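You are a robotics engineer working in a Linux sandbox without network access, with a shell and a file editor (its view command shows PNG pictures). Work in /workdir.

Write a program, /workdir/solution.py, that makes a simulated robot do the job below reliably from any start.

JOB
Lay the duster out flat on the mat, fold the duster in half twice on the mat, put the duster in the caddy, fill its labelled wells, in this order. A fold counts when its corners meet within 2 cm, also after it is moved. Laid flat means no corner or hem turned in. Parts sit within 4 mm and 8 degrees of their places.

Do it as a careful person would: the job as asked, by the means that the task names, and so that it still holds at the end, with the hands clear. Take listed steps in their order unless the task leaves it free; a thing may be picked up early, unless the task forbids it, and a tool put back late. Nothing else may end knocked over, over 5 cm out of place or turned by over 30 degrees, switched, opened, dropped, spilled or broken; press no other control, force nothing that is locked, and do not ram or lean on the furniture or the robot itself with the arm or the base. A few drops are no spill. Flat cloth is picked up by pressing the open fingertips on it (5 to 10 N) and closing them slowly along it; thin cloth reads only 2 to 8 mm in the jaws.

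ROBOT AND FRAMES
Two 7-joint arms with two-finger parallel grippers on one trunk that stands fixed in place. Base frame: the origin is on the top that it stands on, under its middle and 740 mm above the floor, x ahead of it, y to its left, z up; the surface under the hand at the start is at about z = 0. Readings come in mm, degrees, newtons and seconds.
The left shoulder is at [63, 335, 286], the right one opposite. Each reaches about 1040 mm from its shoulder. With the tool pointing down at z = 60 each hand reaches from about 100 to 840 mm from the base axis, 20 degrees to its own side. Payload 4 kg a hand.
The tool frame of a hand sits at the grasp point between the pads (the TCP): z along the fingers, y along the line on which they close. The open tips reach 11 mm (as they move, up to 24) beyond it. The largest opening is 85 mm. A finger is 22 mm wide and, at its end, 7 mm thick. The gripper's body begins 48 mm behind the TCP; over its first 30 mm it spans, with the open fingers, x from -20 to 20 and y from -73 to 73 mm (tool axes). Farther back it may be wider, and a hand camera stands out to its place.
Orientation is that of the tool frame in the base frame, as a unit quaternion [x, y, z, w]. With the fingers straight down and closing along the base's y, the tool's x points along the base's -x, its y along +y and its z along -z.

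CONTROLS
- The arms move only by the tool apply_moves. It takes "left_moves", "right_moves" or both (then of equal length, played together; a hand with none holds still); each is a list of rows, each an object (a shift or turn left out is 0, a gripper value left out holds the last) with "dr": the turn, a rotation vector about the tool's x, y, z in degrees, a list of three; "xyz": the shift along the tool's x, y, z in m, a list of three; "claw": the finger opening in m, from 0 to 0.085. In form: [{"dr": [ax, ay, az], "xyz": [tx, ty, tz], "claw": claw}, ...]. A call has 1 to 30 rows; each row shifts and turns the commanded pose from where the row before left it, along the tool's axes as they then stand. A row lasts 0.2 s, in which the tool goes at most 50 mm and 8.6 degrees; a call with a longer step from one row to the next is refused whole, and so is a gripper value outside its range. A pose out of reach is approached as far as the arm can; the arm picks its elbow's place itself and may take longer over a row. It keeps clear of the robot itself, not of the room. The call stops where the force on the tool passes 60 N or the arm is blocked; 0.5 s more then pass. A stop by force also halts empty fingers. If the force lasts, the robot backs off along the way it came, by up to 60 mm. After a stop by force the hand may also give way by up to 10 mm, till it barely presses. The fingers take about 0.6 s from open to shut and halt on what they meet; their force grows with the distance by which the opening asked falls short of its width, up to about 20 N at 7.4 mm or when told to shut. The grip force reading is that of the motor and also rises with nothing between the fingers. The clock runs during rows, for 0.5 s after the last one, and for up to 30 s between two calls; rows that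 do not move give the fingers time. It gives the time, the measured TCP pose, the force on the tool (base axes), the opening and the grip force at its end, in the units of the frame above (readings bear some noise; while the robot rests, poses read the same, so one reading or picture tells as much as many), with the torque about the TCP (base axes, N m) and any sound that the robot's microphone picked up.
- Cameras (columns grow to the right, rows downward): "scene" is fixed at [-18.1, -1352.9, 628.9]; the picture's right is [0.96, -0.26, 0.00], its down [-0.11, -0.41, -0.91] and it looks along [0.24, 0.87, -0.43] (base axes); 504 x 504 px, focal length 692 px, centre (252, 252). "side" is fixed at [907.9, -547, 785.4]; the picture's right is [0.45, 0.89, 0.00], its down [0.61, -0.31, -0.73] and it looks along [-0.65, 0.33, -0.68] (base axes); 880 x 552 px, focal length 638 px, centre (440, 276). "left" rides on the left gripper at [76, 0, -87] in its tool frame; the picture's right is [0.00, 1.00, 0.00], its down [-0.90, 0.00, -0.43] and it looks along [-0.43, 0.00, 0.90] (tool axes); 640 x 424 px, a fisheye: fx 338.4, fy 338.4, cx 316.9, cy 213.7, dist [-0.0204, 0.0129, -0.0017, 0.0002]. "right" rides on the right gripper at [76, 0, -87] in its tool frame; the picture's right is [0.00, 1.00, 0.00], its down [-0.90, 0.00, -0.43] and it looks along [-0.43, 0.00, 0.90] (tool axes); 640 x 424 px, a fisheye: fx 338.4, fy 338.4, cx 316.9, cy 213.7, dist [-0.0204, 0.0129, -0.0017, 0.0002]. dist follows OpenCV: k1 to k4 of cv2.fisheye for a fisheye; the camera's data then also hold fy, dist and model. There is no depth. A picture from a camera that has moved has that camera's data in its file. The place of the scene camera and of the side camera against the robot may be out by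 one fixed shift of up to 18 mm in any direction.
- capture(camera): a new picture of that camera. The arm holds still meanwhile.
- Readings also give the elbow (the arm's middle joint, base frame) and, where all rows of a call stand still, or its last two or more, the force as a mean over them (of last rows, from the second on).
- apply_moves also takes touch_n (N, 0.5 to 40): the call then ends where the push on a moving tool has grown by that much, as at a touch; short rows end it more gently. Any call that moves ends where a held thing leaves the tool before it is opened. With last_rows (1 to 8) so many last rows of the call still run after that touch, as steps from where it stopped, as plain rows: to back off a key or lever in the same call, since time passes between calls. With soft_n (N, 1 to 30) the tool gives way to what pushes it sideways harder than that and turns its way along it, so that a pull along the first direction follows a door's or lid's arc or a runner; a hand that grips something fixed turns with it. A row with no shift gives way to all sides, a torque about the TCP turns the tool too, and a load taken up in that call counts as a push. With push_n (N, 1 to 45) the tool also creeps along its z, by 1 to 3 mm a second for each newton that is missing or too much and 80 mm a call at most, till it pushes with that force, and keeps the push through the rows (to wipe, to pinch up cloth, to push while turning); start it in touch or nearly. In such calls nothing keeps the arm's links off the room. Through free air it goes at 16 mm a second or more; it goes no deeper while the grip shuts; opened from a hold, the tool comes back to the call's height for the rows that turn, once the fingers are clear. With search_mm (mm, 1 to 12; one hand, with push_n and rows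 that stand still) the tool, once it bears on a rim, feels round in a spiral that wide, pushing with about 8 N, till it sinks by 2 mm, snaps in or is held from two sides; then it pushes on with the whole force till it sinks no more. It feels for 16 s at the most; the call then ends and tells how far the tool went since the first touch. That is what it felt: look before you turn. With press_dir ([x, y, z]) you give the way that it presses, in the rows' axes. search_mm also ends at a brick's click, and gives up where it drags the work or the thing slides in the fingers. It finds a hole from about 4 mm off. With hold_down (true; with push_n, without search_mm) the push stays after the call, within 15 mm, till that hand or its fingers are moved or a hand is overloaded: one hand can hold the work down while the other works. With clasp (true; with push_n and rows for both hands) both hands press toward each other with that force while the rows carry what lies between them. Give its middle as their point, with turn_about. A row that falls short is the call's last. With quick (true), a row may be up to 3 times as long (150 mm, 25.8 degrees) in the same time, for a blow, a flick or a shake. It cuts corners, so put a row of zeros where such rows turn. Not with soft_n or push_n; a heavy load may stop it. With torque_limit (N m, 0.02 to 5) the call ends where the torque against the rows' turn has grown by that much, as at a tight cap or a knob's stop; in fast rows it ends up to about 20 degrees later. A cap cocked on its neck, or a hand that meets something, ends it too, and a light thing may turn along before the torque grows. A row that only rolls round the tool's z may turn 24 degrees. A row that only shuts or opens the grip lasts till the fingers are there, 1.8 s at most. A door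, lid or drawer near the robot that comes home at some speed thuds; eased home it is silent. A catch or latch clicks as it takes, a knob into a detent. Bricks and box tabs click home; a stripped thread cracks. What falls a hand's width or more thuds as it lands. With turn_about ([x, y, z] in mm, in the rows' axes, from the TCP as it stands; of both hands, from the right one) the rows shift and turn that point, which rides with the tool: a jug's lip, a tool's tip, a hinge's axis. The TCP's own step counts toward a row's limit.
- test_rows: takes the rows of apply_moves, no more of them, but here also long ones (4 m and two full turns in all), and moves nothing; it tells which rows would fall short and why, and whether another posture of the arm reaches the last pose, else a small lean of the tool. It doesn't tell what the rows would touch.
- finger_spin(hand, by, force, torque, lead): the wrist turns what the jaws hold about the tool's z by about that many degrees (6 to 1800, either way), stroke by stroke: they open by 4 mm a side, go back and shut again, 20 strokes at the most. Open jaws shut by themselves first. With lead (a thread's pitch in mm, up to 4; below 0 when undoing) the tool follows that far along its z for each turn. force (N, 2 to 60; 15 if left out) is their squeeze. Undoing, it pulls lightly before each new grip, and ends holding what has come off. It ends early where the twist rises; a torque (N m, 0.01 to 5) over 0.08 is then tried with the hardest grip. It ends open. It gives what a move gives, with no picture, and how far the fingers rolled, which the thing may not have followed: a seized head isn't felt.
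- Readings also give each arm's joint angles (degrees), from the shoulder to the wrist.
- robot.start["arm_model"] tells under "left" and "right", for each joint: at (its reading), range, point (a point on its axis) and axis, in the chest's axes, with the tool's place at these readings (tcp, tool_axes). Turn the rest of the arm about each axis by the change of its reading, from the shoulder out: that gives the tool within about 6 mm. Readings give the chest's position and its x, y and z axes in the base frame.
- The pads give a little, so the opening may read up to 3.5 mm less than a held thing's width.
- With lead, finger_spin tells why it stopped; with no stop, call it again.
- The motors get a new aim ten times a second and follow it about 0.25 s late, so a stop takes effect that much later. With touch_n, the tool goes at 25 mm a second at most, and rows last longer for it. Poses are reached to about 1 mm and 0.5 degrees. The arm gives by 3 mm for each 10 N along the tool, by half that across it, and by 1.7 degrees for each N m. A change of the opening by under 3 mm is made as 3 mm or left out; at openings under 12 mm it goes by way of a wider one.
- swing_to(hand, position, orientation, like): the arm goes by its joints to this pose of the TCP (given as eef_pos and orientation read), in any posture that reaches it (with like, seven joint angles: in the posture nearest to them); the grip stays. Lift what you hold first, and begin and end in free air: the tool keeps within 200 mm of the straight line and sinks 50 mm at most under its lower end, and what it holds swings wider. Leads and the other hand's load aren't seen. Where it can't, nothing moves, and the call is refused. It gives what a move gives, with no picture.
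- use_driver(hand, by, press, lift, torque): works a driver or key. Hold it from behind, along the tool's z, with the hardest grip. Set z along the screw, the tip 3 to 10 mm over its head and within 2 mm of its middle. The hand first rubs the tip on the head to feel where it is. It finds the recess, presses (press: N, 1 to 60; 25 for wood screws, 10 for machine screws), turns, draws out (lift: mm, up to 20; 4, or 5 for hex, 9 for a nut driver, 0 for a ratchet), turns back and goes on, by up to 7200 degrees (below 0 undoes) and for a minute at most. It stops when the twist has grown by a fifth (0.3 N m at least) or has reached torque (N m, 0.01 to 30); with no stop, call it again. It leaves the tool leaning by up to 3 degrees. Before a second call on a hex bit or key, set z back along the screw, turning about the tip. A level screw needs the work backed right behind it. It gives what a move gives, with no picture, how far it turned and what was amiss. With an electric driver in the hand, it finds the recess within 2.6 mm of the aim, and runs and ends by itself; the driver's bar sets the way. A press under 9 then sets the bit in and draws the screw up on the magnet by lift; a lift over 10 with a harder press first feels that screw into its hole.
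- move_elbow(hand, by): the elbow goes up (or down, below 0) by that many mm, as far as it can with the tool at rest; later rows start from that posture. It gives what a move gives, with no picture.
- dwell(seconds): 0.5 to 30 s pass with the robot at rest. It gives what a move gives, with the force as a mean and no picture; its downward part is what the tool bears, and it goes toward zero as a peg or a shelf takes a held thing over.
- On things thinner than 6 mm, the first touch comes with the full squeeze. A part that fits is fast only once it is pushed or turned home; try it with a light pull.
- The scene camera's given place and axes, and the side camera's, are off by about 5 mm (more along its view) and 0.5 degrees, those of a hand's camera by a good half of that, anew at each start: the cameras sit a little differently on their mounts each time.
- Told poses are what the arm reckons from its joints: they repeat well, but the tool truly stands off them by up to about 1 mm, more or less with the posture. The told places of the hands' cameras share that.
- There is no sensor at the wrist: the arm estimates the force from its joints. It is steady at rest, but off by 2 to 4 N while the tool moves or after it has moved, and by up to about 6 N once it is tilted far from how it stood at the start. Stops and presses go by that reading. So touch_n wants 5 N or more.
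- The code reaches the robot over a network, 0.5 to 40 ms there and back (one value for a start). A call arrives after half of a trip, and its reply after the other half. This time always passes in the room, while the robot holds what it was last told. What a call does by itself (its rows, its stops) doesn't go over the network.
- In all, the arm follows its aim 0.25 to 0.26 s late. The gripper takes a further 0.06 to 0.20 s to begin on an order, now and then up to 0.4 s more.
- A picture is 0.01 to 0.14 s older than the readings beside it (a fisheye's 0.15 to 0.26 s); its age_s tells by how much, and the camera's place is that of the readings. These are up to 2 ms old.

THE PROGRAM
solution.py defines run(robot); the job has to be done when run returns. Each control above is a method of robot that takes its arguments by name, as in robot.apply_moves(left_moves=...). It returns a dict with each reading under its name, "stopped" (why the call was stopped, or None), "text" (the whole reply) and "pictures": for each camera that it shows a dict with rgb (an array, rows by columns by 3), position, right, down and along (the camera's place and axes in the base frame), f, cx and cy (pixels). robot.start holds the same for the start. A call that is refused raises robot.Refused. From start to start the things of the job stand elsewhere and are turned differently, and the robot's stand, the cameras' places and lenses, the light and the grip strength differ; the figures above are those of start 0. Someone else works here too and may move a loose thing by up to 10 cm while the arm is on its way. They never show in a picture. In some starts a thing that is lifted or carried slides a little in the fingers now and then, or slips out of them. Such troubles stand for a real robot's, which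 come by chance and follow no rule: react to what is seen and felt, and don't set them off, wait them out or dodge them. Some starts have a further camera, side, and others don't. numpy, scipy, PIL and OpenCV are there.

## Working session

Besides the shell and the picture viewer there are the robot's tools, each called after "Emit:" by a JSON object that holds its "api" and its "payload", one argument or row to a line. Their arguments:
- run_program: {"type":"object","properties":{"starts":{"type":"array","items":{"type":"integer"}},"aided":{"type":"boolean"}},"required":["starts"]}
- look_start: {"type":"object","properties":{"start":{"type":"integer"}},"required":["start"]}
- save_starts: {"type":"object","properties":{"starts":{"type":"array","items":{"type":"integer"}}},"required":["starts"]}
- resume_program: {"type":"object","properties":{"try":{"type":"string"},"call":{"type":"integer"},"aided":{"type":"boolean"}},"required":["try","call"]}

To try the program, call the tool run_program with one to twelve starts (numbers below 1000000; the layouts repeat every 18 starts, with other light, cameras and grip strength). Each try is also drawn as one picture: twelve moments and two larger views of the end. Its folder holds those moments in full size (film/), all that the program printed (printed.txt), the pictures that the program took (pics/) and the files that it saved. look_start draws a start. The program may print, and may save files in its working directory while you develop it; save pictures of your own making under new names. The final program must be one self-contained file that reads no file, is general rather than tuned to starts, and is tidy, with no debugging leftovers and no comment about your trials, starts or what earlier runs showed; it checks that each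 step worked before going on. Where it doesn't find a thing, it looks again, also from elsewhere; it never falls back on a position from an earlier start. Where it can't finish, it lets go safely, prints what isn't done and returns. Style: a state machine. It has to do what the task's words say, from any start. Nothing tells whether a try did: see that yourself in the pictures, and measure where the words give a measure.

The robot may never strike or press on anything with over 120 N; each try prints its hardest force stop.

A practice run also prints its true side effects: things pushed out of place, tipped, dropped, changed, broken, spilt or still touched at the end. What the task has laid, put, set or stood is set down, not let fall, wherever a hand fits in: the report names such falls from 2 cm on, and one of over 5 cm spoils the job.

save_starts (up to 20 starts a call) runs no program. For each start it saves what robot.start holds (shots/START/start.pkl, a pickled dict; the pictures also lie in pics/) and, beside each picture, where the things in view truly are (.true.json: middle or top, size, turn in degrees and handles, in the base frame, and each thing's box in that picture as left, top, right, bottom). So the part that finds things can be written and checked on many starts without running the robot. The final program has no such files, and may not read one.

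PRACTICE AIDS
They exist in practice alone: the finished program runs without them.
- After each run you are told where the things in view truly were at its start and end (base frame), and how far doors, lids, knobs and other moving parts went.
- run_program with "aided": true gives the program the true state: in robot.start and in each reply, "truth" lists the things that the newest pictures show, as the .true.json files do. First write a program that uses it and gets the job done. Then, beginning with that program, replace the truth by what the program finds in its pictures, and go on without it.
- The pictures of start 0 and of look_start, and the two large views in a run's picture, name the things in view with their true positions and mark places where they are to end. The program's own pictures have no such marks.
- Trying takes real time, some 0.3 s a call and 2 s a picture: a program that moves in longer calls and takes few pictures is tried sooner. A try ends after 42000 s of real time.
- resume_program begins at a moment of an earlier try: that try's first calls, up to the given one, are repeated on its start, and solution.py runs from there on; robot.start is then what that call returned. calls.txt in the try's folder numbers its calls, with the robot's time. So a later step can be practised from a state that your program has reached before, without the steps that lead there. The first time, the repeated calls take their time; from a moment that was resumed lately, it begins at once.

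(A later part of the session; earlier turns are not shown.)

```bash
cd /workdir && cat src/p4_cloth.py && cat src/p5_job.py
```

```text
# ---------------------------------------------------------------- the duster

OUTWARD = np.array([[-1.0, -1, 0], [1, -1, 0], [1, 1, 0], [-1, 1, 0]])      # toward each corner
HALF = CLOTH, CLOTH / 2 - 6, 18                   # the folded duster's length and width, and their tolerance
QUARTER = CLOTH / 2 - 2, CLOTH / 2 - 2, 19


class Shape:
    """The duster's outline from above, with its corners at (-u, -v), (+u, -v), (+u, +v) and (-u, +v)."""

    def __init__(self, area, outline):
        self.area, self.outline = area, outline
        turn = wrap(cv2.minAreaRect(outline[:, :2].astype(np.float32))[2], 90)
        diagonals = Rotation.from_euler("z", turn, degrees=True).apply(unit(OUTWARD))
        corners, bluntness = [], []
        for diagonal in diagonals:
            depth = (outline @ diagonal).max() - outline @ diagonal
            corners.append(outline[depth < 1.5].mean(0) + diagonal * 2)
            bluntness.append(np.ptp(outline[depth < 6] @ np.cross(UP, diagonal)))
        self.corners, self.bluntness = np.array(corners), np.array(bluntness)
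        self.middle = self.corners.mean(0)
        self.sides = np.linalg.norm(np.roll(self.corners, -1, 0) - self.corners, axis=1)

    def measures(self, length, width, tolerance):
        """Whether it is a whole rectangle of this size along u and v."""
        return (np.abs(self.sides - [length, width] * 2).max() < tolerance
                and self.area > 0.9 * (length - tolerance / 2) * (width - tolerance / 2))

    def lies_open(self):
        """Whether it lies in one layer on the mat, with no corner turned in."""
        return (self.measures(CLOTH, CLOTH, 50) and span(self.middle, (90, 60)) < 110
                and not np.any((self.bluntness > 23) & (np.minimum(self.sides, np.roll(self.sides, 1)) < CLOTH - 42)))

    def neighbours(self):
        """Places just inside the two points that look most like the ends of one hem; the right one first."""
        steps = np.linalg.norm(np.roll(self.outline, -1, 0) - self.outline, axis=1)
        marks = np.arange(0, steps.sum(), 3.0)
        points = self.outline[np.searchsorted(np.cumsum(steps), marks)]
        back, ahead = (unit(np.roll(points, shift, 0) - points) for shift in (11, -11))
        angles = np.degrees(np.arccos(np.clip((back * ahead).sum(1), -1, 1)))
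        places = points + unit(back + ahead) * 33
        contour = self.outline[:, :2].astype(np.float32)
        tips = [i for i in np.flatnonzero(angles == ndimage.minimum_filter1d(angles, 21, mode="wrap"))
                if angles[i] < 150 and cv2.pointPolygonTest(contour, places[i, :2].tolist(), True) > 8]

        def cost(pair):
            one, other = pair
            hem = abs(wrap(marks[one] - marks[other], steps.sum()))
            return (np.abs(angles[list(pair)] - 88).sum() + 0.3 * abs(hem - CLOTH)
                    + 0.1 * abs(span(points[one], points[other]) - CLOTH) + 0.04 * (points[one] + points[other])[0])

        pairs = [pair for pair in itertools.combinations(tips, 2) if 150 < span(*places[list(pair)]) < CLOTH - 25]
        return sorted(places[list(min(pairs, key=cost))], key=lambda place: place @ along(115)) if pairs else None


def cloth_mask(plan):
    mask = tidy(is_cloth(plan.rgb), 3)
    return cv2.morphologyEx(mask.astype(np.uint8), cv2.MORPH_CLOSE, np.ones((5, 5), np.uint8)) > 0


def find_cloth(view, middle, reach, z):
    """The shape of the duster, lying at about height z, or None."""
    plan = Plan(view, middle, reach, z)
    patches = plan.outlines(cloth_mask(plan))
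    return Shape(*patches[0]) if patches and patches[0][0] > 6000 else None


def cloth_tip(view, middle, reach, z, heading):
    """The point of the duster near a place that lies farthest toward a heading, or None."""
    plan = Plan(view, middle, reach, z, 0.7)
    patches = [points for area, points in plan.outlines(cloth_mask(plan)) if area > 200]
    if not patches:
        return None
    points = np.vstack(patches)
    tip = points[np.argmax(points @ along(heading))]
    return tip if np.abs(tip - middle)[:2].max() < reach - 3 else None


def across(roll, lean_u, lean_v=0.0):
    """Jaws closing along u and the camera toward +v, then leant toward +u and +v and rolled."""
    return tip_over(90, lean_v) * down(90, lean_u, 0) * Rotation.from_euler("z", -roll, degrees=True)


HANGING = down(-10, 28, 175), down(25, 5, 90)      # the left and the right hand, holding the duster up

# The folded duster's way into the tray: its closed corner's place in the tray's frame, and the turn.
INTO_TRAY = (-150, 150, 55, -60), (-90, 95, 65, -80), (-30, 38, 65, -90), (30, -20, 55, -90), (70, -58, 22, -90)

# The second fold turns the strip's end over like a page.  Each entry gives the fingertips' distance
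# along u from the fold, their height, and the arguments of across.
PAGE = {
    "right": [(135, 45, 5, 50, 0), (105, 75, 15, 42, -5), (60, 105, 32, 18, -10), (0, 120, 40, -15, -10),
              (-72, 106, 30, -38, -8), (-122, 64, 20, -45, -5), (-145, 22, 12, -45, 0)],
    "left": [(135, 45, 0, -10, 0), (105, 70, 0, -12, 0), (62, 100, 0, -10, 0), (10, 115, 0, -5, 0),
             (-62, 100, 0, -5, 0), (-114, 60, 0, -5, 0), (-143, 17, 0, -5, 0)],
}
PAGE_WIDTH = 146.0        # from the hems to where the left hand holds the strip's end


def page_poses(corner, distance, first, last):
    """Poses on a part of the way over, given the hems' corner that lies still and the hands' distance."""
    levels = {"left": corner[1] + PAGE_WIDTH, "right": corner[1] + PAGE_WIDTH - distance}
    return {hand: [by_tips([corner[0] + CLOTH / 2 + u, levels[hand], z], across(*angles))
                   for u, z, *angles in PAGE[hand][first:last]] for hand in HANDS}


def side_by_side(middle, heading, distance, left, right):
    """Poses for the two hands' fingertips on a level line, the right one toward the heading."""
    half = along(heading) * distance / 2
    return by_tips(middle - half, left), by_tips(middle + half, right)


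def both(pairs):
    """Pairs of poses as the arguments of a move."""
    return dict(zip(HANDS, map(list, zip(*pairs))))
# ---------------------------------------------------------------- looking round

HOVER = 155.0                                  # a TCP height at which a hand clears all the items
HEAPED, RUMPLED, OPEN, FLAT, HALVED, QUARTERED, STOWED = range(7)


class Bench:
    """What is known of the things on the bench, and the ways to look at them."""

    def __init__(self, robot):
        self.arms = Arms(robot)
        self.mount = np.zeros(6)
        self.white = np.ones(3)
        self.caddy = None
        self.places = {}            # each item's foot and axis
        self.filled = []            # the items that stand in their wells
        self.stage = HEAPED         # how far the duster has got
        self.shape = None           # the duster as last seen
        self.lead = 45.0            # the heading of the folded duster's closed corner

    def view(self, picture=None):
        picture = picture or self.arms.robot.capture(camera="right")["pictures"]["right"]
        return View(picture, self.arms.frame, self.mount, self.white)

    def view_from(self, *poses, **others):
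        """Take the right hand, open, through the poses and look."""
        self.arms.move(right=[(*pose, 85) for pose in poses], rest=1, slack=40, **others)
        self.arms.raise_elbow("right")
        return self.view()

    def overhead(self, middle, height):
        """The pose from which the picture is centred on a place and the fingers hide little."""
        return by_camera(at(middle, height), down(90, -13))

    def ground(self, points):
        """The height of what a thing rests on at these places."""
        in_tray = np.abs(self.caddy.local(points)[..., :2]).max(-1) < Caddy.TRAY
        return np.where(in_tray, self.heap() - 8, np.where(self.caddy.distance(points) < 0, Caddy.TOP, 0.0))

    def heap(self):
        return {HEAPED: 56.0, STOWED: 22.0}.get(self.stage, 12.0)

    def first_look(self):
        """Find the caddy, learn from its wells how the camera sits, and give the pictures taken."""
        arms = self.arms
        aside = heading_of(arms.place("left") - arms.foot("left")) - 8
        parked = at(arms.foot("left") + along(aside) * 300, 330), down(aside)
        view, out = self.view(), heading_of(arms.place("right") - arms.foot("right"))
        for turn, reach in ((0, 560), (30, 500), (-25, 500), (15, 400)):
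            if find_wells(view):
                break
            view = self.view_from((at(arms.foot("right") + along(out + turn) * reach, 300), down(out + turn)),
                                  left=[parked])
        wells = find_wells(view)
        if not wells:
            raise Trouble("the caddy was not found")
        caddy = Caddy.through(wells)
        row = caddy.place(0, Caddy.ROW)
        out = heading_of(row - arms.foot("right"))
        ahead = out + wrap(caddy.heading - out, 180)
        pictures = [view.picture]
        for turn, height in ((-90, 150), (10, 300), (90, 150)):
            arms.go(right=(at(row, height), down(ahead + turn)), left=parked, rest=1)
            pictures.append(self.view().picture)
        self.mount, misfit = calibrate(pictures, arms.frame)
        wells = find_wells(self.view(pictures[-1]))
        if misfit > 0.8 or not wells:
            raise Trouble("the pictures of the wells do not agree")
        self.white = table_colour([self.view(picture) for picture in pictures[1:]], Caddy.through(wells))
        return pictures

    def find_frame(self, wells_picture):
        """Find the mat and work in its frame from now on; give the picture that showed it."""
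        arms = self.arms
        caddy = Caddy.through(find_wells(self.view(wells_picture)))
        toward = heading_of(caddy.middle)
        for ahead, left, height in ((270, 60, 470), (230, 110, 520), (330, 20, 520)):
            lookout = along(toward) * ahead + along(toward + 90) * left
            view = self.view_from(by_camera(at(lookout, height), down(toward + 90, -13)))
            mat = find_mat(view)
            if mat:
                toward = heading_of(caddy.middle - mat[0])
                arms.frame = Frame(mat[0], toward + wrap(mat[1] - toward, 90))
                self.caddy = Caddy.through(find_wells(self.view(wells_picture)))
                return view.picture
        raise Trouble("the mat was not found")

    def check_caddy(self, view):
        """Make sure from a view, or from others, where the caddy stands; True if it has not moved."""
        empty = [name for name in Caddy.WELLS if name not in self.filled]

        def in_place(view):
            wells = trace_wells(view, self.caddy)
            return sum(span(wells[name], self.caddy.well(name)) < 5 for name in empty if name in wells)

        for side in (None, 0, 70, -70):
            if side is not None:
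                view = self.view_from(self.overhead(self.caddy.place(side - 30, 130), 320))
            wells = {name: place for name, place in find_wells(view, 2).items() if name in empty}
            found = Caddy.through(wells) if len(wells) > 1 else None
            if in_place(view) >= min(2, len(empty)):
                self.caddy = found if len(wells) > 2 else self.caddy
                return True
            if found and abs(wrap(found.heading - self.caddy.heading)) < 45:
                for name in self.filled:
                    self.places[name] = at(found.well(name), Caddy.FLOOR), UP
                self.caddy = found
                return False
        raise Trouble("the caddy was not found")

    def find_items(self, views):
        """Find the items that are not in their wells, from more sides where the views leave doubt."""
        lookouts = [by_camera([470, 0, 340], down(10, 8)), by_camera([420, 150, 360], down(-60, 5)),
                    self.overhead([220, 60], 470), by_camera([560, 200, 330], down(20, 0)),
                    by_camera([330, -60, 330], down(70, 0))]
        missing = [name for name in ITEMS if name not in self.filled]
        for count, lookout in enumerate(lookouts):
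            views.append(self.view_from(lookout))
            for name in list(missing) if len(views) > 2 else ():
                foot, axis, score, lead = find_item(views[-3:], ITEMS[name], np.array([330.0, 80, 0]), 360, self.ground)
                if score > 0.33 and lead > 0.1 - 0.03 * count:
                    self.places[name] = foot, axis
                    missing.remove(name)
            if not missing:
                return
        raise Trouble(f"the {missing[0]} was not found")


# ---------------------------------------------------------------- moving the items

SPOTS = [np.array([u, v, 0.0]) for u in range(590, 220, -24) for v in range(-70, 330, 24)]


def in_the_way(foot):
    """Whether a thing at this place would hinder the work with the duster."""
    return foot[0] < 335 or foot[1] < 250


def upright_pose(hold, foot, camera):
    """The hand's pose in which an item, held so, stands on a place."""
    rot = down(camera, math.degrees(math.atan2(-hold[1][0], -hold[1][2])))
    return foot - rot.apply(hold[0]), rot


class Porter(Bench):
    """Takes the items with the right hand, carries them and stands them down.

    A hold is an item's foot and axis in the tool frame.
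    """

    def posts(self, but):
        """The things that the hand has to keep clear of, as upright posts."""
        posts = [(self.arms.foot("right"), 55, 340), (self.arms.frame.from_base([0, 0, 0]), 80, 900)]
        for name, (foot, axis) in self.places.items():
            item = ITEMS[name]
            if name != but and axis[2] > 0.7:
                posts.append((foot, item.width / 2, foot[2] + item.height + 2))
            elif name != but:
                posts += [(foot + axis * item.height * share, item.width / 2 + 4, foot[2] + item.width / 2)
                          for share in (0.1, 0.37, 0.63, 0.9)]
        return posts

    def room_at(self, pose, name, gap, hold=None):
        """How much room the right hand has at a pose, with the item in it if a hold is given."""
        hand = pose[0] + pose[1].apply(hand_points(round(gap)))
        load = [pose[0] + pose[1].apply(item_points(ITEMS[name], *hold))] if hold else []
        return min(room(np.vstack([hand, *load]), self.posts(name), self.caddy, self.heap()), hand[:, 2].min() + 14)

    def can_be_at(self, pose, name, least):
        """Whether the open hand has this much room at a pose, and gets there from above."""
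        return (self.room_at(pose, name, ITEMS[name].width + 20) > least
                and all(self.arms.reaches("right", (place, pose[1])) for place in (pose[0], at(pose[0], HOVER))))

    def grasps(self, name, for_well):
        """The ways to take an item, as (cost, pose)."""
        item, (foot, axis) = ITEMS[name], self.places[name]
        out = heading_of(foot - self.arms.foot("right"))
        if axis[2] > 0.7:
            best = self.caddy.heading + 20 if for_well else out
            return [(0.12 * lean + 0.02 * abs(wrap(out + turn - best)),
                     (foot + UP * item.grip, down(out + turn, lean)))
                    for lean in ((0,) if for_well else (0, 10, 20, 28, 36)) for turn in range(-135, 136, 15)]
        choices = []
        for lean, bank, side, share in itertools.product(range(-24, 45, 8), (0, -12, 12), (0, 180), (0.53, 0.68, 0.33)):
            rot = tip_over(heading_of(axis) + 90, bank) * down(heading_of(axis) + side, lean, heading_of(axis))
            middle = foot + axis * min(item.height * share, item.grip)
            floor = foot[2] - item.width / 2 + 3 + (item.width / 2 + 14) * abs(rot.apply([0, 1, 0])[2])
            back = max(0.0, (by_tips(at(middle, floor), rot, item.width)[0][2] - middle[2]) / -rot.apply(UP)[2])
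            cost = 0.2 * abs(lean - 28) + 0.3 * abs(bank) + side / 30 + 30 * abs(share - 0.53)
            choices.append((cost, (middle - rot.apply(UP) * back, rot)))
        return choices

    def grasp_pose(self, name, least, for_well=False):
        gap = ITEMS[name].width + 20
        choices = [(cost - min(self.room_at(pose, name, gap), 16), pose) for cost, pose in self.grasps(name, for_well)]
        return next((pose for _, pose in sorted(choices, key=lambda choice: choice[0])
                     if self.can_be_at(pose, name, least)), None)

    def free_spots(self, name):
        """Places where an item can stand, the best first."""
        others = self.posts(name)
        here = self.arms.place("right")
        free = [spot for spot in SPOTS if self.caddy.distance(spot) > 62
                and all(span(spot, foot) > radius + 52 for foot, radius, _ in others)]
        if self.stage == STOWED:
            return sorted(free, key=lambda spot: span(spot, here))
        return sorted(free, key=lambda spot: span(spot, here) + 2000 if in_the_way(spot)
                      else 2 * abs(spot[1] - min(310, 560 - spot[0] / 2)) - spot[0])

    def spot_pose(self, name, hold):
        """A pose in which the held item stands on a free place, or failing that lies there easy to take."""
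        arms = self.arms
        start = arms.pose("right")
        camera = attitude(start[1])[0]
        turns = sorted(range(-180, 180, 15), key=abs)
        spots = self.free_spots(name)
        standing = (upright_pose(hold, spot, camera + turn) for spot in spots for turn in turns)
        headings = (heading_of(spots[0] - arms.foot("right")) + side for side in (100, -100, 130, -130))
        yaws = [Rotation.from_euler("z", heading - heading_of(start[1].apply(hold[1])), degrees=True)
                for heading in headings]
        lying = ((at(spot, ITEMS[name].width / 2) - (yaw * start[1]).apply(hold[0] + hold[1] * 50), yaw * start[1])
                 for spot in spots if spot[1] < 280 for yaw in yaws)
        for pose in itertools.chain(standing, lying):
            if self.can_be_at(pose, name, 8) and self.room_at(pose, name, ITEMS[name].width, hold) > 12:
                way = arms.between("right", start, pose)
                if all(arms.reaches("right", way(share)) for share in (0.3, 0.55, 0.8)):
                    return pose
        raise Trouble(f"there is no free place for the {name}")

    def sight(self, name, grasp):
        """Look at an item from above the pose to take it in; True if it is where it was thought to be."""
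        item, (foot, axis) = ITEMS[name], self.places[name]
        above = at(grasp[0], HOVER + foot[2]), grasp[1]
        aside = above[0] + at(grasp[1].apply([50, 0, 0]), 0), grasp[1]
        roomy = self.room_at(aside, name, 85) > 10 and self.arms.reaches("right", aside)
        find = find_standing if axis[2] > 0.7 else find_lying
        middle = foot + axis * item.height / 2
        *place, score = find([self.view_from(aside if roomy else above)], item, middle, 110, self.ground)
        if score < 0.22:
            raise Trouble(f"the {name} is not where it was")
        self.places[name] = tuple(place)
        return span(place[0], foot) < 9 and place[1] @ axis > 0.98

    def take(self, name, pose):
        """Lower the hand round an item, grip it and give the hold."""
        arms, item = self.arms, ITEMS[name]
        arms.move(right=[(at(pose[0], HOVER + self.places[name][0][2]), pose[1], item.width + 20)])
        if arms.go(right=pose, step=10, touch_n=15):
            raise Trouble(f"the hand met something at the {name}")
        arms.go(right=pose)
        arms.go(right=(None, None, 0), rest=1)
        foot, axis = self.places[name]
        place, rot = arms.pose("right")
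        flat = np.array([1, 0, 1])
        hold = rot.inv().apply(foot - place) * flat, unit(rot.inv().apply(axis) * flat)
        return self.check_hold(name, hold)[0]

    def check_hold(self, name, hold):
        """Look how the item sits in the fingers; give the hold, whether it is as it was, and the view."""
        if abs(self.arms.gap("right") - ITEMS[name].width) > 5:
            raise Trouble(f"the {name} is not in the hand")
        view = self.view()
        seen = find_held(view, ITEMS[name], self.arms.pose("right"), hold)
        same = np.linalg.norm(seen[0] - hold[0]) < 4 and seen[1] @ hold[1] > math.cos(math.radians(4))
        return hold if same else seen, same, view

    def carry(self, name, hold, end):
        """Carry the held item to a little above a pose, as low as the things on the way allow."""
        arms, item = self.arms, ITEMS[name]
        start = arms.pose("right")
        base = max(start[0][2], end[0][2]) + 18
        bends = [np.array([u, v, 0.0]) for u in (230, 290, 360, 450) for v in (0, 120, 220, 290)]

        def length(bend):
            return span(start[0], bend) + span(bend, end[0])

        heights = (0, 24), (0, 10), (24, 10), (60, 10), (110, 10)
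        for (lift, margin), bend in itertools.product(heights, [None, *sorted(bends, key=length)[:9]]):
            way = [(at(place, base + lift), rot) for place, rot in (start, end)]
            if bend is not None:
                turned = arms.between("right", *way)(span(start[0], bend) / length(bend))[1]
                way.insert(1, (at(bend, base + lift), turned))
            least = min(margin, *(self.room_at(pose, name, item.width, hold) - 1 for pose in (way[0], way[-1])))
            if all(self.room_at(arms.between("right", *leg)(share), name, item.width, hold) > least
                   for leg in zip(way, way[1:]) for share in np.linspace(0, 1, 14)):
                break
        arms.move(right=[*way, (end[0] + UP * 18, end[1])], step=22, rest=1)

    def let_go(self, name):
        arms = self.arms
        arms.go(right=(None, None, ITEMS[name].width + 18), rest=1)
        arms.go(right=(at(arms.place("right"), HOVER), None), step=30)

    def stand_down(self, name, hold):
        """Stand the held item on a free place."""
        arms = self.arms
        pose = self.spot_pose(name, hold)
        self.carry(name, hold, pose)
        spot, upright = pose[0] + pose[1].apply(hold[0]), pose[1].apply(hold[1])[2] > 0.7
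        for _ in range(3):
            hold, same, _ = self.check_hold(name, hold)
            if same or not upright:
                break
            pose = upright_pose(hold, spot, attitude(pose[1])[0])
            arms.move(right=[(arms.place("right") + UP * 8, None), (pose[0] + UP * 12, pose[1])], step=15, rest=1)
        if not arms.go(right=(pose[0] + UP, pose[1]), step=5, touch_n=12):
            arms.settle("right")
        place, rot = arms.pose("right")
        self.places[name] = place + rot.apply(hold[0]), UP if upright else rot.apply(hold[1])
        self.let_go(name)

    def insert(self, name, hold):
        """Stand the held item in its well; False if it has slid in the fingers on the way."""
        arms, caddy, item = self.arms, self.caddy, ITEMS[name]
        beside = at(caddy.well(name) + along(caddy.heading + 90) * (50 + item.width / 2), 0)
        self.carry(name, hold, upright_pose(hold, beside, caddy.heading))
        hold, same, view = self.check_hold(name, hold)
        well = trace_disc(view, caddy.well(name), Caddy.WELLS[name][1])
        if not same or well is None:
            self.stand_down(name, hold)
            return False
        place, rot = upright_pose(hold, well, caddy.heading)
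        arms.move(right=[(at(arms.place("right"), place[2] + 14), rot), (place + UP * 14, rot)], step=15, rest=1)
        hold, same, _ = self.check_hold(name, hold)
        if not same:
            self.stand_down(name, hold)
            return False
        for height in (7, 4):
            arms.go(right=(place + UP * height, rot))
        seated = place[2] - Caddy.TOP + Caddy.FLOOR
        for _ in range(2):
            arms.go(right=(at(place, seated - 2), rot), step=4, touch_n=8)
            if arms.place("right")[2] > seated + 8:
                arms.call("apply_moves", right_moves=[{}] * 3, push_n=9, search_mm=5)
            if arms.place("right")[2] < seated + 8:
                self.places[name] = at(well, Caddy.FLOOR), UP
                self.let_go(name)
                return True
            arms.go(right=(place + UP * 5, rot))
        self.stand_down(name, self.check_hold(name, hold)[0])
        return False
```

```bash
cd /workdir && cat src/p2_view.py src/harness.py && cat r2.sh build.py f2.sh f3.sh sc.sh cl.sh && cat x11.py
```

```text
# ---------------------------------------------------------------- pictures

class View:
    """A picture of a hand camera, placed in the work frame.

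    mount is how the camera truly sits: a shift (mm) and a turn (degrees) in its own axes.
    white is the colour of the lit table, by which the colours are divided.
    """

    def __init__(self, picture, frame, mount=np.zeros(6), white=np.ones(3)):
        self.picture = picture
        told = Rotation.from_matrix(np.array([picture["right"], picture["down"], picture["along"]]).T)
        self.place = frame.from_base(picture["position"] + told.apply(mount[:3]))
        self.axes = (frame.turn.inv() * told * Rotation.from_rotvec(mount[3:], degrees=True)).as_matrix()
        self.focal = np.array([picture["f"], picture.get("fy", picture["f"])])
        self.centre = np.array([picture["cx"], picture["cy"]])
        self.white = np.asarray(white, np.float32)

    def rgb(self):
        return cv2.GaussianBlur(np.asarray(self.picture["rgb"], np.float32), (0, 0), 0.7) / self.white

    def _radius(self, angle):
        """How far from the centre, in focal lengths, a ray at this angle to the axis lands."""
        if self.picture.get("model") != "fisheye":
            return np.tan(np.minimum(angle, 1.4))
        return angle * np.polyval([*self.picture["dist"][::-1], 1.0], angle ** 2)

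    def pixels(self, points):
        local = (np.asarray(points, float) - self.place) @ self.axes
        off = np.hypot(local[..., 0], local[..., 1]) + 1e-9
        scale = self._radius(np.arctan2(off, local[..., 2])) / off
        return self.centre + self.focal * local[..., :2] * scale[..., None]

    def rays(self, pixels):
        flat = (np.asarray(pixels, float) - self.centre) / self.focal
        off = np.linalg.norm(flat, axis=-1, keepdims=True) + 1e-12
        table = np.linspace(0, 1.4, 1400)
        angle = np.interp(off, self._radius(table), table)
        return np.concatenate([flat / off * np.sin(angle), np.cos(angle)], -1) @ self.axes.T

    def hits(self, pixels, z):
        """Where the rays through pixels meet the level z."""
        rays = self.rays(pixels)
        return self.place + rays * ((z - self.place[2]) / np.minimum(rays[..., 2:], -1e-3))

    def sample(self, layer, points, outside):
        """What a layer of the picture holds where the points of a grid are seen."""
        pixels = self.pixels(points).astype(np.float32)
        return cv2.remap(layer, pixels, None, cv2.INTER_LINEAR, borderValue=(outside,) * 3)

    def colours(self, points):
        return self.sample(self.rgb, points, math.nan)

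    def paints(self):
        """For each paint of the items, where the picture shows it."""
        red, green, blue = np.moveaxis(self.rgb, -1, 0)
        masks = {"red": (red > 1.7 * green) & (red > 1.5 * blue) & (red > 0.22),
                 "blue": (blue > 1.5 * green) & (blue > 1.9 * red) & (blue > 0.22),
                 "green": (green > 1.3 * red + 0.02) & (green > 1.2 * blue),
                 "wood": (red > 1.12 * green) & (red < 1.65 * green) & (blue > 0.55 * green)
                 & (blue < 0.92 * green) & (red > 0.27),
                 "dark": (self.rgb.max(-1) < 0.37) & (green < 1.3 * red + 0.02)}
        return {paint: cv2.GaussianBlur(mask.astype(np.float32), (0, 0), 1.0) for paint, mask in masks.items()}

    def edges(self):
        """How clear an edge, from 0 to 1, runs across the picture at each pixel, and up and down it.

        A change of hue counts for more than one of brightness, which may be a shadow's.
        """
        tones = np.log(self.rgb + 0.1)
        tones = 1.8 * (tones - 0.67 * tones.mean(-1, keepdims=True))
        slopes = (ndimage.gaussian_filter(tones, (1, 1, 0), order=order) for order in ((1, 0, 0), (0, 1, 0)))
        return [np.tanh(np.linalg.norm(slope, axis=-1) / 0.16) for slope in slopes]

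    def aim(self, z=0.0):
        return self.hits(self.centre, z)


class Plan:
    """A square of a view redrawn as seen from straight above: rows along u, columns along v."""

    def __init__(self, view, middle, reach, z, pitch=1.0):
        self.pitch, self.z = pitch, z
        self.corner = np.array(middle[:2], float) - reach
        cells = np.arange(int(2 * reach / pitch))
        self.points = self.place(np.stack(np.meshgrid(cells, cells, indexing="ij"), -1))
        self.rgb = view.colours(self.points)
        self.seen = ~np.isnan(self.rgb[..., 0])
        self.rgb[~self.seen] = 0

    def place(self, cells):
        level = self.corner + np.asarray(cells, float) * self.pitch
        return np.concatenate([level, np.full((*level.shape[:-1], 1), self.z)], -1)

    def outlines(self, mask):
        """The outlines of the patches of a mask as (area, points), the largest first."""
        found = cv2.findContours(mask.astype(np.uint8), cv2.RETR_EXTERNAL, cv2.CHAIN_APPROX_NONE)[0]
        return sorted(((cv2.contourArea(c) * self.pitch ** 2, self.place(c[:, 0, ::-1])) for c in found),
                      key=lambda patch: -patch[0])


def tidy(mask, size=3):
    disc = cv2.getStructuringElement(cv2.MORPH_ELLIPSE, (size, size))
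    return cv2.morphologyEx(mask.astype(np.uint8), cv2.MORPH_OPEN, disc) > 0


def is_mat(rgb):
    red, green, blue = np.moveaxis(rgb, -1, 0)
    return (green > 1.35 * red + 0.02) & (blue < 1.45 * green) & (green < 0.7)


def is_cloth(rgb):
    red, green, blue = np.moveaxis(rgb, -1, 0)
    return (blue < 0.8 * green - 0.02) & (red > 1.02 * green) & (red > 0.13)


def fit_line(points, tolerance=2.0):
    """The level line that most of the points lie on: a point of it, its direction, their share."""
    points = np.asarray(points, float)[:, :2]
    picks = points[np.linspace(0, len(points) - 1, min(len(points), 24)).astype(int)]
    best = np.ones(len(points), bool)
    count = 0
    for a, b in itertools.combinations(picks, 2):
        if span(a, b) > 8:
            near = np.abs((points - a) @ along(heading_of(b - a) + 90)[:2]) < tolerance
            if near.sum() > count:
                best, count = near, near.sum()
    middle = points[best].mean(0)
    return at(middle, 0), at(np.linalg.svd(points[best] - middle, full_matrices=False)[2][0], 0), best.mean()


def crossing(one, other):
    (a, da, _), (b, db, _) = one, other
    return a + da * np.cross(b - a, db)[2] / np.cross(da, db)[2]


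def fit_sides(outline, depth):
    """Lines along the four sides of a four-sided outline, those facing about -v, +u, +v and -u."""
    angle = wrap(cv2.minAreaRect(outline[:, :2].astype(np.float32))[2], 90)
    normals = np.array([along(angle + turn) for turn in (-90, 0, 90, 180)])
    heights = outline @ normals.T
    depths = heights.max(0) - heights
    return [fit_line(outline[(depths.argmin(1) == side) & (depths[:, side] < depth)]) for side in range(4)]


def corners_of(sides):
    """The corners at (-u, -v), (+u, -v), (+u, +v) and (-u, +v)."""
    return np.array([crossing(sides[i - 1], sides[i]) for i in range(4)])


def find_mat(view):
    """The middle of the mat and the heading of an edge, or None."""
    plan = Plan(view, view.aim(), 600, MAT_TOP, 2.0)
    patches = [points for area, points in plan.outlines(tidy(is_mat(plan.rgb), 7)) if area > 20000]
    if not patches:
        return None
    sides = fit_sides(np.vstack(patches), 10)
    corners = corners_of(sides)
    edges = np.roll(corners, -1, 0) - corners
    lengths = np.linalg.norm(edges, axis=1)
    if lengths.min() < CLOTH or np.ptp(lengths) > 0.06 * lengths.max():
        return None
    first = heading_of(edges[0])
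    return corners.mean(0), first + np.mean([wrap(heading_of(edge) - first, 90) for edge in edges])


# ---------------------------------------------------------------- the caddy

class Caddy:
    """Where the caddy stands: the middle of its tray and the heading of its row of wells."""

    TRAY = 112.0                 # half the tray's inner width
    FLOOR, TOP = 4.0, 26.0
    ROW = 159.0                  # the wells' row lies this far to the left of the tray's middle
    WELLS = {"oil": (-85.8, 38.0), "polish": (-21.8, 55.0), "grease": (39.2, 32.0), "brush": (90.4, 29.0)}

    def __init__(self, middle, heading):
        self.middle, self.heading = at(middle, 0), heading

    def place(self, ahead, left, z=0.0):
        return self.middle + along(self.heading) * ahead + along(self.heading + 90) * left + UP * z

    def local(self, points):
        return (points - self.middle) @ np.array([along(self.heading), along(self.heading + 90), UP]).T

    def well(self, name):
        return self.place(self.WELLS[name][0], self.ROW, self.TOP)

    def distance(self, points):
        """The level distance of points from the caddy's outline, below 0 inside it."""
        over = np.abs(self.local(points)[..., :2] - [0, 39]) - [116, 155]
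        return np.linalg.norm(np.maximum(over, 0), axis=-1) + np.minimum(over.max(-1), 0)

    @classmethod
    def through(cls, wells):
        """The caddy that has its wells, two at least, at the given places."""
        offsets = [cls.WELLS[name][0] for name in wells]
        row, start = np.polyfit(offsets, np.array(list(wells.values())), 1)
        heading = heading_of(row)
        start += (row - along(heading)) * np.mean(offsets)
        return cls(start - along(heading + 90) * cls.ROW, heading)


def trace_disc(view, middle, diameter):
    """The middle of a level disc near a point that is darker than its surroundings, or None."""
    spokes = np.array([along(angle) for angle in np.arange(0, 360, 6.0)])
    terms = np.c_[spokes[:, :2], np.ones(len(spokes))]
    pixel = max(0.5, np.linalg.norm(view.place - middle) / view.focal[0])
    for width in (min(7.0, 0.3 * diameter), 2 + 1.5 * pixel):
        radii = diameter / 2 + np.arange(-width, width + 0.1, 0.2)
        grey = view.colours(middle + spokes[:, None] * radii[:, None]).min(-1)
        good = ~np.isnan(grey).any(1) & (grey[:, 0] < 0.65 * grey[:, -1])
        rise = ndimage.gaussian_filter1d(np.nan_to_num(grey), 3, axis=1, order=1, mode="nearest")
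        peak = np.maximum(rise - 0.6 * rise.max(1, keepdims=True), 0) + 1e-12
        edge = peak @ radii / peak.sum(1)
        for tolerance in (3.0, 2 * pixel, 1.4 * pixel, pixel):
            if good.mean() < 0.55:
                return None
            fit = np.linalg.lstsq(terms[good], edge[good], rcond=None)[0]
            good &= np.abs(terms @ fit - edge) < tolerance + span(fit, (0, 0)) ** 2 / diameter
        middle = middle + at(fit, 0)
    return middle if abs(2 * fit[2] - diameter) < 3 + 2 * pixel else None


def trace_wells(view, caddy):
    traced = {name: trace_disc(view, caddy.well(name), size) for name, (_, size) in Caddy.WELLS.items()}
    return {name: middle for name, middle in traced.items() if middle is not None}


def find_wells(view, least=3):
    """The middles of the open wells by name; empty where fewer than least are seen."""
    plan = Plan(view, view.aim(Caddy.TOP), 450, Caddy.TOP)
    grey = plan.rgb.mean(-1)
    around = cv2.morphologyEx(grey, cv2.MORPH_CLOSE, np.ones((65, 65), np.uint8))
    holes = []
    for share in (0.55, 0.4, 0.25):
        for area, points in plan.outlines(tidy(plan.seen & (grey < share * around), 9)):
            middle, radius = cv2.minEnclosingCircle(points[:, :2].astype(np.float32))
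            if 11 < radius < 32 and area > 0.75 * math.pi * radius ** 2:
                if all(span(middle, other) > 8 for other, _ in holes):
                    holes.append((at(middle, Caddy.TOP), 2 * radius))
    best = {}
    for pair in itertools.permutations(holes, 2):
        for names in itertools.combinations(Caddy.WELLS, 2):
            offsets, sizes = zip(*(Caddy.WELLS[name] for name in names))
            if (abs(span(pair[0][0], pair[1][0]) - (offsets[1] - offsets[0])) < 5
                    and all(abs(hole[1] - size) < 6 for hole, size in zip(pair, sizes))):
                traced = trace_wells(view, Caddy.through({n: hole[0] for n, hole in zip(names, pair)}))
                if len(traced) > len(best):
                    best = traced
    return best if len(best) >= least else {}


def calibrate(pictures, frame):
    """How the camera sits on its mount, from the wells seen from several sides, and the misfit in mm."""
    sightings = []
    for picture in pictures:
        view = View(picture, frame)
        wells = find_wells(view)
        if wells:
            sightings.append((picture, list(wells), view.pixels(list(wells.values()))))
            caddy = Caddy.through(wells)
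    if len(sightings) < 3:
        return np.zeros(6), math.inf

    def misses(unknown):
        moved = Caddy(caddy.middle[:2] + unknown[6:8], caddy.heading + unknown[8])
        found = [View(picture, frame, unknown[:6]).hits(pixels, Caddy.TOP) - [moved.well(n) for n in names]
                 for picture, names, pixels in sightings]
        return np.r_[np.vstack(found)[:, :2].ravel(), unknown[:6] * [0.15, 0.15, 0.1, 1, 1, 1]]

    best = optimize.least_squares(misses, np.zeros(9))
    return best.x[:6], math.sqrt(np.mean(best.fun[:-6] ** 2))


def table_colour(views, caddy):
    """The colour of the lit table behind the wells."""
    grid = np.array([[caddy.place(ahead, left) for ahead in range(-110, 111, 5)] for left in range(215, 300, 5)])
    colours = np.vstack([view.colours(grid).reshape(-1, 3) for view in views])
    colours = colours[~np.isnan(colours[:, 0])]
    light = colours.sum(1)
    low, high = np.percentile(light, [70, 90])
    return np.median(colours[(light >= low) & (light <= high)], 0)
import pickle, time, json, traceback
STATE=None
_log=open('log.txt','w')
def log(*a): print(*a,file=_log,flush=True)
np.set_printoptions(precision=1,suppress=True,linewidth=200)
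_UV=Frame((110,-103,0),-45)
class Spy:
    def __init__(s,r): s.r=r; s.start=r.start; s.Refused=r.Refused; s.n=0; s.last=r.start; s.truth={}; s.note(r.start)
    def note(s,L):
        for t in L.get('truth') or []: s.truth[t['name']+('_top' if 'top' in t else '')]=t
    def __getattr__(s,name):
        def f(**kw):
            if time.time()-T0>LIMIT or s.n>900: raise SystemError('harness limit')
            try: L=getattr(s.r,name)(**kw)
            except s.r.Refused as e:
                log('REFUSED',name,e); raise
            s.n+=1; s.note(L)
            if name=='capture':
                log(f'#{s.n} capture',kw['camera'],_dust(L)); _items(L,s)
                if False: json.dump(L['truth'],open(f'truth_{s.n:03d}.json','w'))
                return L
            if name=='test_rows': log(f'#{s.n} test',L['text'][:300]); return L
            s.last=L
            hs=[h for h in HANDS if h+'_moves' in kw or kw.get('hand')==h] or HANDS
            for h in hs:
                log(f"#{s.n} t={L['clock']:.1f} {name[:2]} {h[0]} {_UV.from_base(L[h+'_eef_pos'])} F={_UV.turn.inv().apply(L[h+'_wrist_force'])} gap={L[h+'_finger_gap']} J={np.round(L[h+'_joint angles']).astype(int)}",L['stopped'] or '')
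            ex=[l for l in L['text'].split('\n') if not re.match(r'(clock|left_|right_|chest|truth)',l)]
            ex=' '.join(ex).strip()
            if ex: log('     >',ex[:400])
            d=_dust(L)
            if d and d!=getattr(s,'_d',None) : log('     ',d)
            s.__dict__['_d']=d
            return L
        if name.startswith('_'): raise AttributeError(name)
        return f
import re
def _items(L,s):
    seen=s.__dict__.setdefault('_i',{})
    for t in L.get('truth') or []:
        if any(k in t['name'] for k in('oil','polish','grease','brush')) or t['name']=='caddy' and 'centre' in t:
            now=(_UV.from_base(t['centre']),t.get('tilt',0)); was=seen.get(t['name'])
            if was is None or np.abs(was[0]-now[0]).max()>2 or abs(was[1]-now[1])>2: log('      true',t['name'],now[0],'tilt',now[1]); seen[t['name']]=now
def _dust(L):
    for t in L.get('truth') or []:
        if t['name']=='duster':
            c=np.array(t['own_corners']);d=c[:,None]-c[None]
            return f"own {np.round(_UV.from_base(c)).astype(int).tolist()} D {np.linalg.norm(d[...,:2],axis=-1).max():.0f}/{np.linalg.norm(d,axis=-1).max():.0f} open {t['lies_open']} top {t['top_z']}"
    return ''
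STOP=None; FIRST=None
def _wrap(name):
    f=globals()[name]
    def g(*a,**k):
        r=f(*a,**k)
        if name=='find_cloth' and r is not None: log('   cloth',np.round(r.corners[:,:2]).astype(int).tolist(),'sides',r.sides,'area',round(r.area/360**2,3),'blunt',r.bluntness)
        elif name in('find_standing','find_lying'): log('  ',name[5:],a[1].width,r[0],round(heading_of(r[1])),round(r[2],2))
        elif name=='find_held': log('   held',a[1].width,r[0],'was',a[3][0],'tilt',round(math.degrees(math.atan2(r[1][0],-r[1][2])-math.atan2(a[3][1][0],-a[3][1][2])),1))
        elif name=='trace_disc':
            if sys._getframe(1).f_code.co_name not in('<dictcomp>','trace_wells'): log('   disc',a[1],r)
        else: log('  ',name,r)
        return r
    globals()[name]=g
import sys
for _n in('find_cloth','cloth_tip','find_standing','find_lying','find_held','trace_disc','calibrate','find_mat'): _wrap(_n)
_tauten=Arms.tauten
def _t(self,*a):
    r=_tauten(self,*a); log('   tauten',round(r,1)); return r
Arms.tauten=_t
def _dump(job):
    d={k:v for k,v in job.__dict__.items() if k not in('arms',)}
    def pl(v): return ('obj',type(v).__name__,v.__dict__) if type(v).__name__ in('Caddy','Shape') else v
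    return {k:pl(v) for k,v in d.items()},job.arms.frame.__dict__,job.model
def make(robot):
    robot=Spy(robot); state='survey'
    if STATE:
        state,n,(d,fr,model)=pickle.loads(STATE); robot.start.update(model); robot.n=n
    job=Job(robot); job.model={k:robot.start[k] for k in('arm_model','chest position')}
    if STATE:
        for k,v in d.items():
            if isinstance(v,tuple) and v and isinstance(v[0],str) and v[0]=='obj': o=object.__new__(globals()[v[1]]); o.__dict__=v[2]; v=o
            setattr(job,k,v)
        job.arms.frame.__dict__=fr
        if 'lead' not in d and job.stage: job.stage+=1
    for nm in [n for n in STATES if hasattr(job,n)]:
        def w(f=getattr(job,nm),nm=nm):
            log(f'== {nm} after call {robot.n} rt={time.time()-T0:.0f} cpu={time.process_time():.0f}')
            d=_dump(job); d=({k:v for k,v in d[0].items() if not callable(v) and k!='troubles'},)+d[1:]
            pickle.dump((nm,robot.n,d),open(f'state_{robot.n:03d}_{nm}.pkl','wb'))
            if nm==STOP: return 'done'
            try: return f()
            except Trouble as t:
                log('!! TROUBLE',t)
                for c in ('side','right'):
                    if SNAP and c in CAMS: robot.capture(camera=c)
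                raise
        setattr(job,nm,w)
    return job,FIRST or state
SNAP=False; LIMIT=2600; CAMS=['right']
STATES=['recover','survey','park','smooth','lay_anew','check','spread','fold_once','fold_twice','put_in','fill']
T0=time.time()
def run(robot):
    if 'side' in robot.start.get('pictures',{}) or STATE: CAMS.append('side')
    job,state=make(robot)
    try: job.run(state)
    except Trouble: pass
    except Exception: log(traceback.format_exc())
    log(f'== end rt={time.time()-T0:.0f}')
def resume(robot,n=None):
    CAMS.append('side'); job,state=make(robot); job.arms.robot.n=n or job.arms.robot.n; return job,job.arms
def guarded(f):
    def run(robot):
        try: f(robot)
        except Exception: log(traceback.format_exc())
    return run
# build for a fold-2 resume: r2.sh RUN CALL [stop]
python build.py dev - $(ls runs/$1/state_$(printf %03d $2)_*.pkl | tail -1) && sed -i "s/^STOP=None/STOP=\"${3:-put_in}\"/" solution.py
import sys,glob,os,pickle,re
# usage: build.py final | dev [harness] [state.pkl]
parts=''.join(open(f).read().rstrip('\n')+'\n\n\n' for f in sorted(glob.glob('/workdir/src/p*.py'))).rstrip('\n')+'\n'
open('/workdir/main.py','w').write(parts)
if sys.argv[1]=='final': out=parts
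else:
    out=parts+'\n\n'+open('/workdir/src/harness.py').read()
    st=open(sys.argv[3],'rb').read() if len(sys.argv)>3 else None
    out+=f'\nSTATE={st!r}\n'
    if len(sys.argv)>2 and sys.argv[2]!='-': out+=open(sys.argv[2]).read()
open('/workdir/solution.py','w').write(out)
compile(out,'solution.py','exec')
# fold-2 summary: corners at captures and at the end
for r in "$@"; do echo "--- $r"; awk '/== fold_twice/{p=1} /== (put_in|end)/{if(p&&!q){print "   END " o; q=1}} p&&!q{ if($0~/own \[\[/){o=$0; sub(/.*own /,"",o); sub(/ open.*/,"",o)} if($0~/ ap l /){l=$0; sub(/.*gap=/,"",l); sub(/ .*/,"",l)} if($0~/ ap r /){r=$0; sub(/.*ap r /,"",r); g=r; sub(/ F=.*/,"",r); sub(/.*gap=/,"",g); sub(/ .*/,"",g)} if($0~/capture right/)print "   " o " L" l " R" g " " r; if($0~/tauten|^!!/)print }' runs/$r/log.txt | sed -E 's/, /,/g; s/ +/ /g; s/\[ /[/g'; done
for r in "$@"; do echo "-- $r"; sh cl.sh $r | awk '/== fold_twice/{p=1} /== put_in/{p=0} p' | awk '/cloth_tip/{n++} n>=3' | grep -E 'own|tip' | head -5 | cut -c1-70 | tr '\n' ' ' | sed -E 's/own//g; s/ +/ /g; s/D [0-9]+\/[0-9]+//g; s/#.*//'; echo; done
# cloth summary: last own-corner reading before each cloth finding / state
for r in "$@"; do echo "--- $r"; awk '/own \[\[/{sub(/.*own /,""); o=$0} /^   cloth \[/{gsub(/ +/," "); print "   saw" substr($0,7); print "   own " o} /^==/{if($2!="park"&&$2!="fill")print $2,$5,$6} /^!!/{print}' runs/$r/log.txt | sed -E 's/, /,/g; s/\[ /[/g; s/ open.*//; s/area.*blunt/b/' | cut -c1-170; done
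R=${1:-$(ls runs | tail -1)}; grep -v -E 'joints allow|true' runs/$R/log.txt | sed -E 's/ +/ /g; s/\[ /[/g; s/, /,/g; s/J=\[[^]]*\]//; s/ open.*//; s/F=\[[^]]*\]//' | grep -v -E 'capture (scene|side)' | cut -c1-140
LEAN=8
@guarded
def run(robot):
    job,arms=resume(robot); self=job
    corners=self.shape.corners
    spine = at(corners[2], 0)
    outward = heading_of(corners[2] + corners[1] - corners[3] - corners[0])
    rot = down(88 + outward, LEAN, outward)
    place = spine - along(outward) * 19 - along(outward + 90) * 18
    lookout = spine + [75, -95, 130], down(175, 50, 5), 85
    arms.move(right=[([380, 70, 230], down(120, 25, 15)), lookout],
              left=[([60, 240, 230], down(40), 58), (*by_tips(place + [-30, 0, 110], rot, 58), 58)])
    arms.move(left=[by_tips(place + UP * 60, rot, 58), by_tips(place + UP * 12, rot, 58)])
    arms.robot.capture(camera='right')
    arms.pinch(["left"], 58, inward=-along(outward))
    arms.robot.capture(camera='right')
    arms.move(left=[by_tips(spine + [-40, -22, 50], down(88, 10, 215)),
                    by_tips(spine + [-44, -37, 118], down(88, 25, 215))], step=15, rest=2)
    for d,r in (([-44,-37,145],down(88,25,215)),([-44,-37,175],down(88,25,215)),([-44,-20,175],down(88,35,235)),([-44,10,175],down(88,35,235))):
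        arms.move(left=[by_tips(spine+d,r)],step=15,rest=2)
        arms.robot.capture(camera='right')
```

```bash
cd /workdir && cat t27.py | head -60; cat mont.py | head -30; cat pv.py | head -30; cat pn.py; ls runs/105*/ runs/105*/pics | head -40; sh cl.sh $(ls runs | grep ^105 | head -1) | tail -30
```

```text
from tl import *
from scipy.spatial import cKDTree
j=job_of('runs/099_start11',100)
def pts(p,g): return p[0]+p[1].apply(hand_points(g))
def clear(l,r,gl=2,gr=30): return cKDTree(pts(l,gl)).query(pts(r,gr))[0].min()
def low(tips,rot,gap):
    p=by_tips(tips,rot,gap); return p[0]+UP*((gap/2+7)*abs(rot.apply([0,1,0])[2])),rot
if __name__=='__main__':
  for lz,lu,lv in ((70,-10,0),(70,-20,12),(85,-20,12),(85,-25,15),(100,-20,10)):
    l=by_tips([250,200,lz],across(0,lu,lv))
    print(lz,lu,lv,j.arms.reaches('left',l),end=' | ')
    for lean in (42,48):
      for dv in (30,45,60):
        r=low([232,200-dv,2],across(0,lean),30)
        print(lean,dv,round(clear(l,r)),round(pts(r,30)[:,2].min()),int(j.arms.reaches('right',r)),end=';  ')
    print()
  for v in (70,90,160): print(v,j.arms.reaches('right',low([240,v,2],across(0,48),30)),j.room_at(low([240,v,2],across(0,48),30),None,30))
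import sys,cv2,numpy as np
def mont(files,out,cols,w=None,label=True):
    ims=[cv2.imread(f) if isinstance(f,str) else f for f in files]
    if w: ims=[cv2.resize(i,(w,int(i.shape[0]*w/i.shape[1])),interpolation=cv2.INTER_AREA) for i in ims]
    H=max(i.shape[0] for i in ims);W=max(i.shape[1] for i in ims)
    rows=(len(ims)+cols-1)//cols
    M=np.zeros((rows*H,cols*W,3),np.uint8)
    for k,i in enumerate(ims):
        r,c=divmod(k,cols); M[r*H:r*H+i.shape[0],c*W:c*W+i.shape[1]]=i
        if label and isinstance(files[k],str): cv2.putText(M,files[k][-34:],(c*W+3,r*H+14),0,0.45,(0,255,255),1)
    cv2.imwrite(out,M)
if __name__=='__main__':
    mont(sys.argv[4:],sys.argv[1],int(sys.argv[2]),int(sys.argv[3]))
# plan view of the last right picture: pv.py RUN STATEFILE-RUN [reach] [u v] [picindex]
from tl import *
D='runs/'+sys.argv[1]; s=state('runs/'+sys.argv[2])
r=float(sys.argv[3]) if len(sys.argv)>3 else 250
m=[float(x) for x in sys.argv[4:6]] if len(sys.argv)>5 else [90,45]
fs=sorted(glob.glob(D+'/pics/*_right.png')); idx=[int(x) for x in sys.argv[6:]] or [-1]
out=[]
for i in idx:
    v=View(pic(fs[i]),s.frame,s.mount,s.white)
    p=Plan(v,[*m,0],r,5,r/(330 if len(idx)==1 else 260)); out.append(show(p.rgb,230))
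cv2.imwrite('a.png',np.hstack(out))
# picture file of capture call n in a run
import re,glob
def pn(run,n):
    caps=[int(m.group(1)) for m in re.finditer(r'^#(\d+) capture right',open(f'/workdir/runs/{run}/log.txt').read(),re.M)]
    fs=sorted(glob.glob(f'/workdir/runs/{run}/pics/*_right.png'))
    return fs[len(fs)-len(caps)+caps.index(n)]
if __name__=='__main__':
    import sys
    print(' '.join(pn(*(lambda r,n:(r,int(n)))(*a.split(':'))) for a in sys.argv[1:]))
runs/105_start11/:
calls.txt
film
film.png
log.txt
pics
printed.txt
solution.py

runs/105_start11/pics:
129_right.json
129_right.png
132_right.json
132_right.png
135_right.json
135_right.png
137_right.json
137_right.png
139_right.json
139_right.png
141_right.json
141_right.png
#101 t=196.7 ap l [225.9 204.7 127.8]  gap=58.2  
#101 t=196.7 ap r [346.6 129.6 129.6]  gap=85.1  
 own [[-104,46,6],[256,44,2],[262,54,1],[-96,54,3]] D 366/366
#102 t=198.1 ap l [256.9 205.8 31.6]  gap=58.2  
#103 capture right own [[-104,46,6],[256,44,2],[262,54,1],[-96,54,3]] D 366/366
#104 t=201.6 ap l [230.2 206.3 27.2]  gap=3.8  
 own [[-103,45,6],[257,55,2],[263,69,1],[-96,54,3]] D 367/367
#105 capture right own [[-103,45,6],[257,55,2],[263,69,1],[-96,54,3]] D 367/367
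#106 t=204.4 ap l [218.5 180.3 138.4]  gap=3.5  
 own [[-74,52,6],[257,133,10],[252,147,17],[-67,60,3]] D 341/341
#107 t=206.0 ap l [219.8 180.9 169.9]  gap=3.5  
 own [[-49,54,6],[270,150,45],[263,163,54],[-42,63,3]] D 333/335
#108 capture right own [[-49,54,6],[270,150,45],[264,162,54],[-42,63,3]] D 333/335
#109 t=207.3 ap l [220.5 181.2 199. ]  gap=3.5  
 own [[-14,57,6],[282,168,81],[272,178,89],[-7,65,3]] D 316/325
#110 capture right own [[-14,57,6],[282,168,81],[272,177,89],[-7,65,3]] D 316/325
#111 t=208.6 ap l [220.8 192.5 200.8]  gap=3.5  
 own [[8,55,6],[278,202,77],[264,209,85],[14,65,3]] D 307/315
#112 capture right own [[8,55,6],[278,202,77],[263,209,84],[14,65,3]] D 307/315
#113 t=210.0 ap l [220.1 221.8 200. ]  gap=3.5  
 own [[28,58,6],[269,238,77],[250,243,84],[33,68,3]] D 301/309
#114 capture right own [[28,58,6],[269,239,77],[250,243,84],[33,68,3]] D 301/309
```

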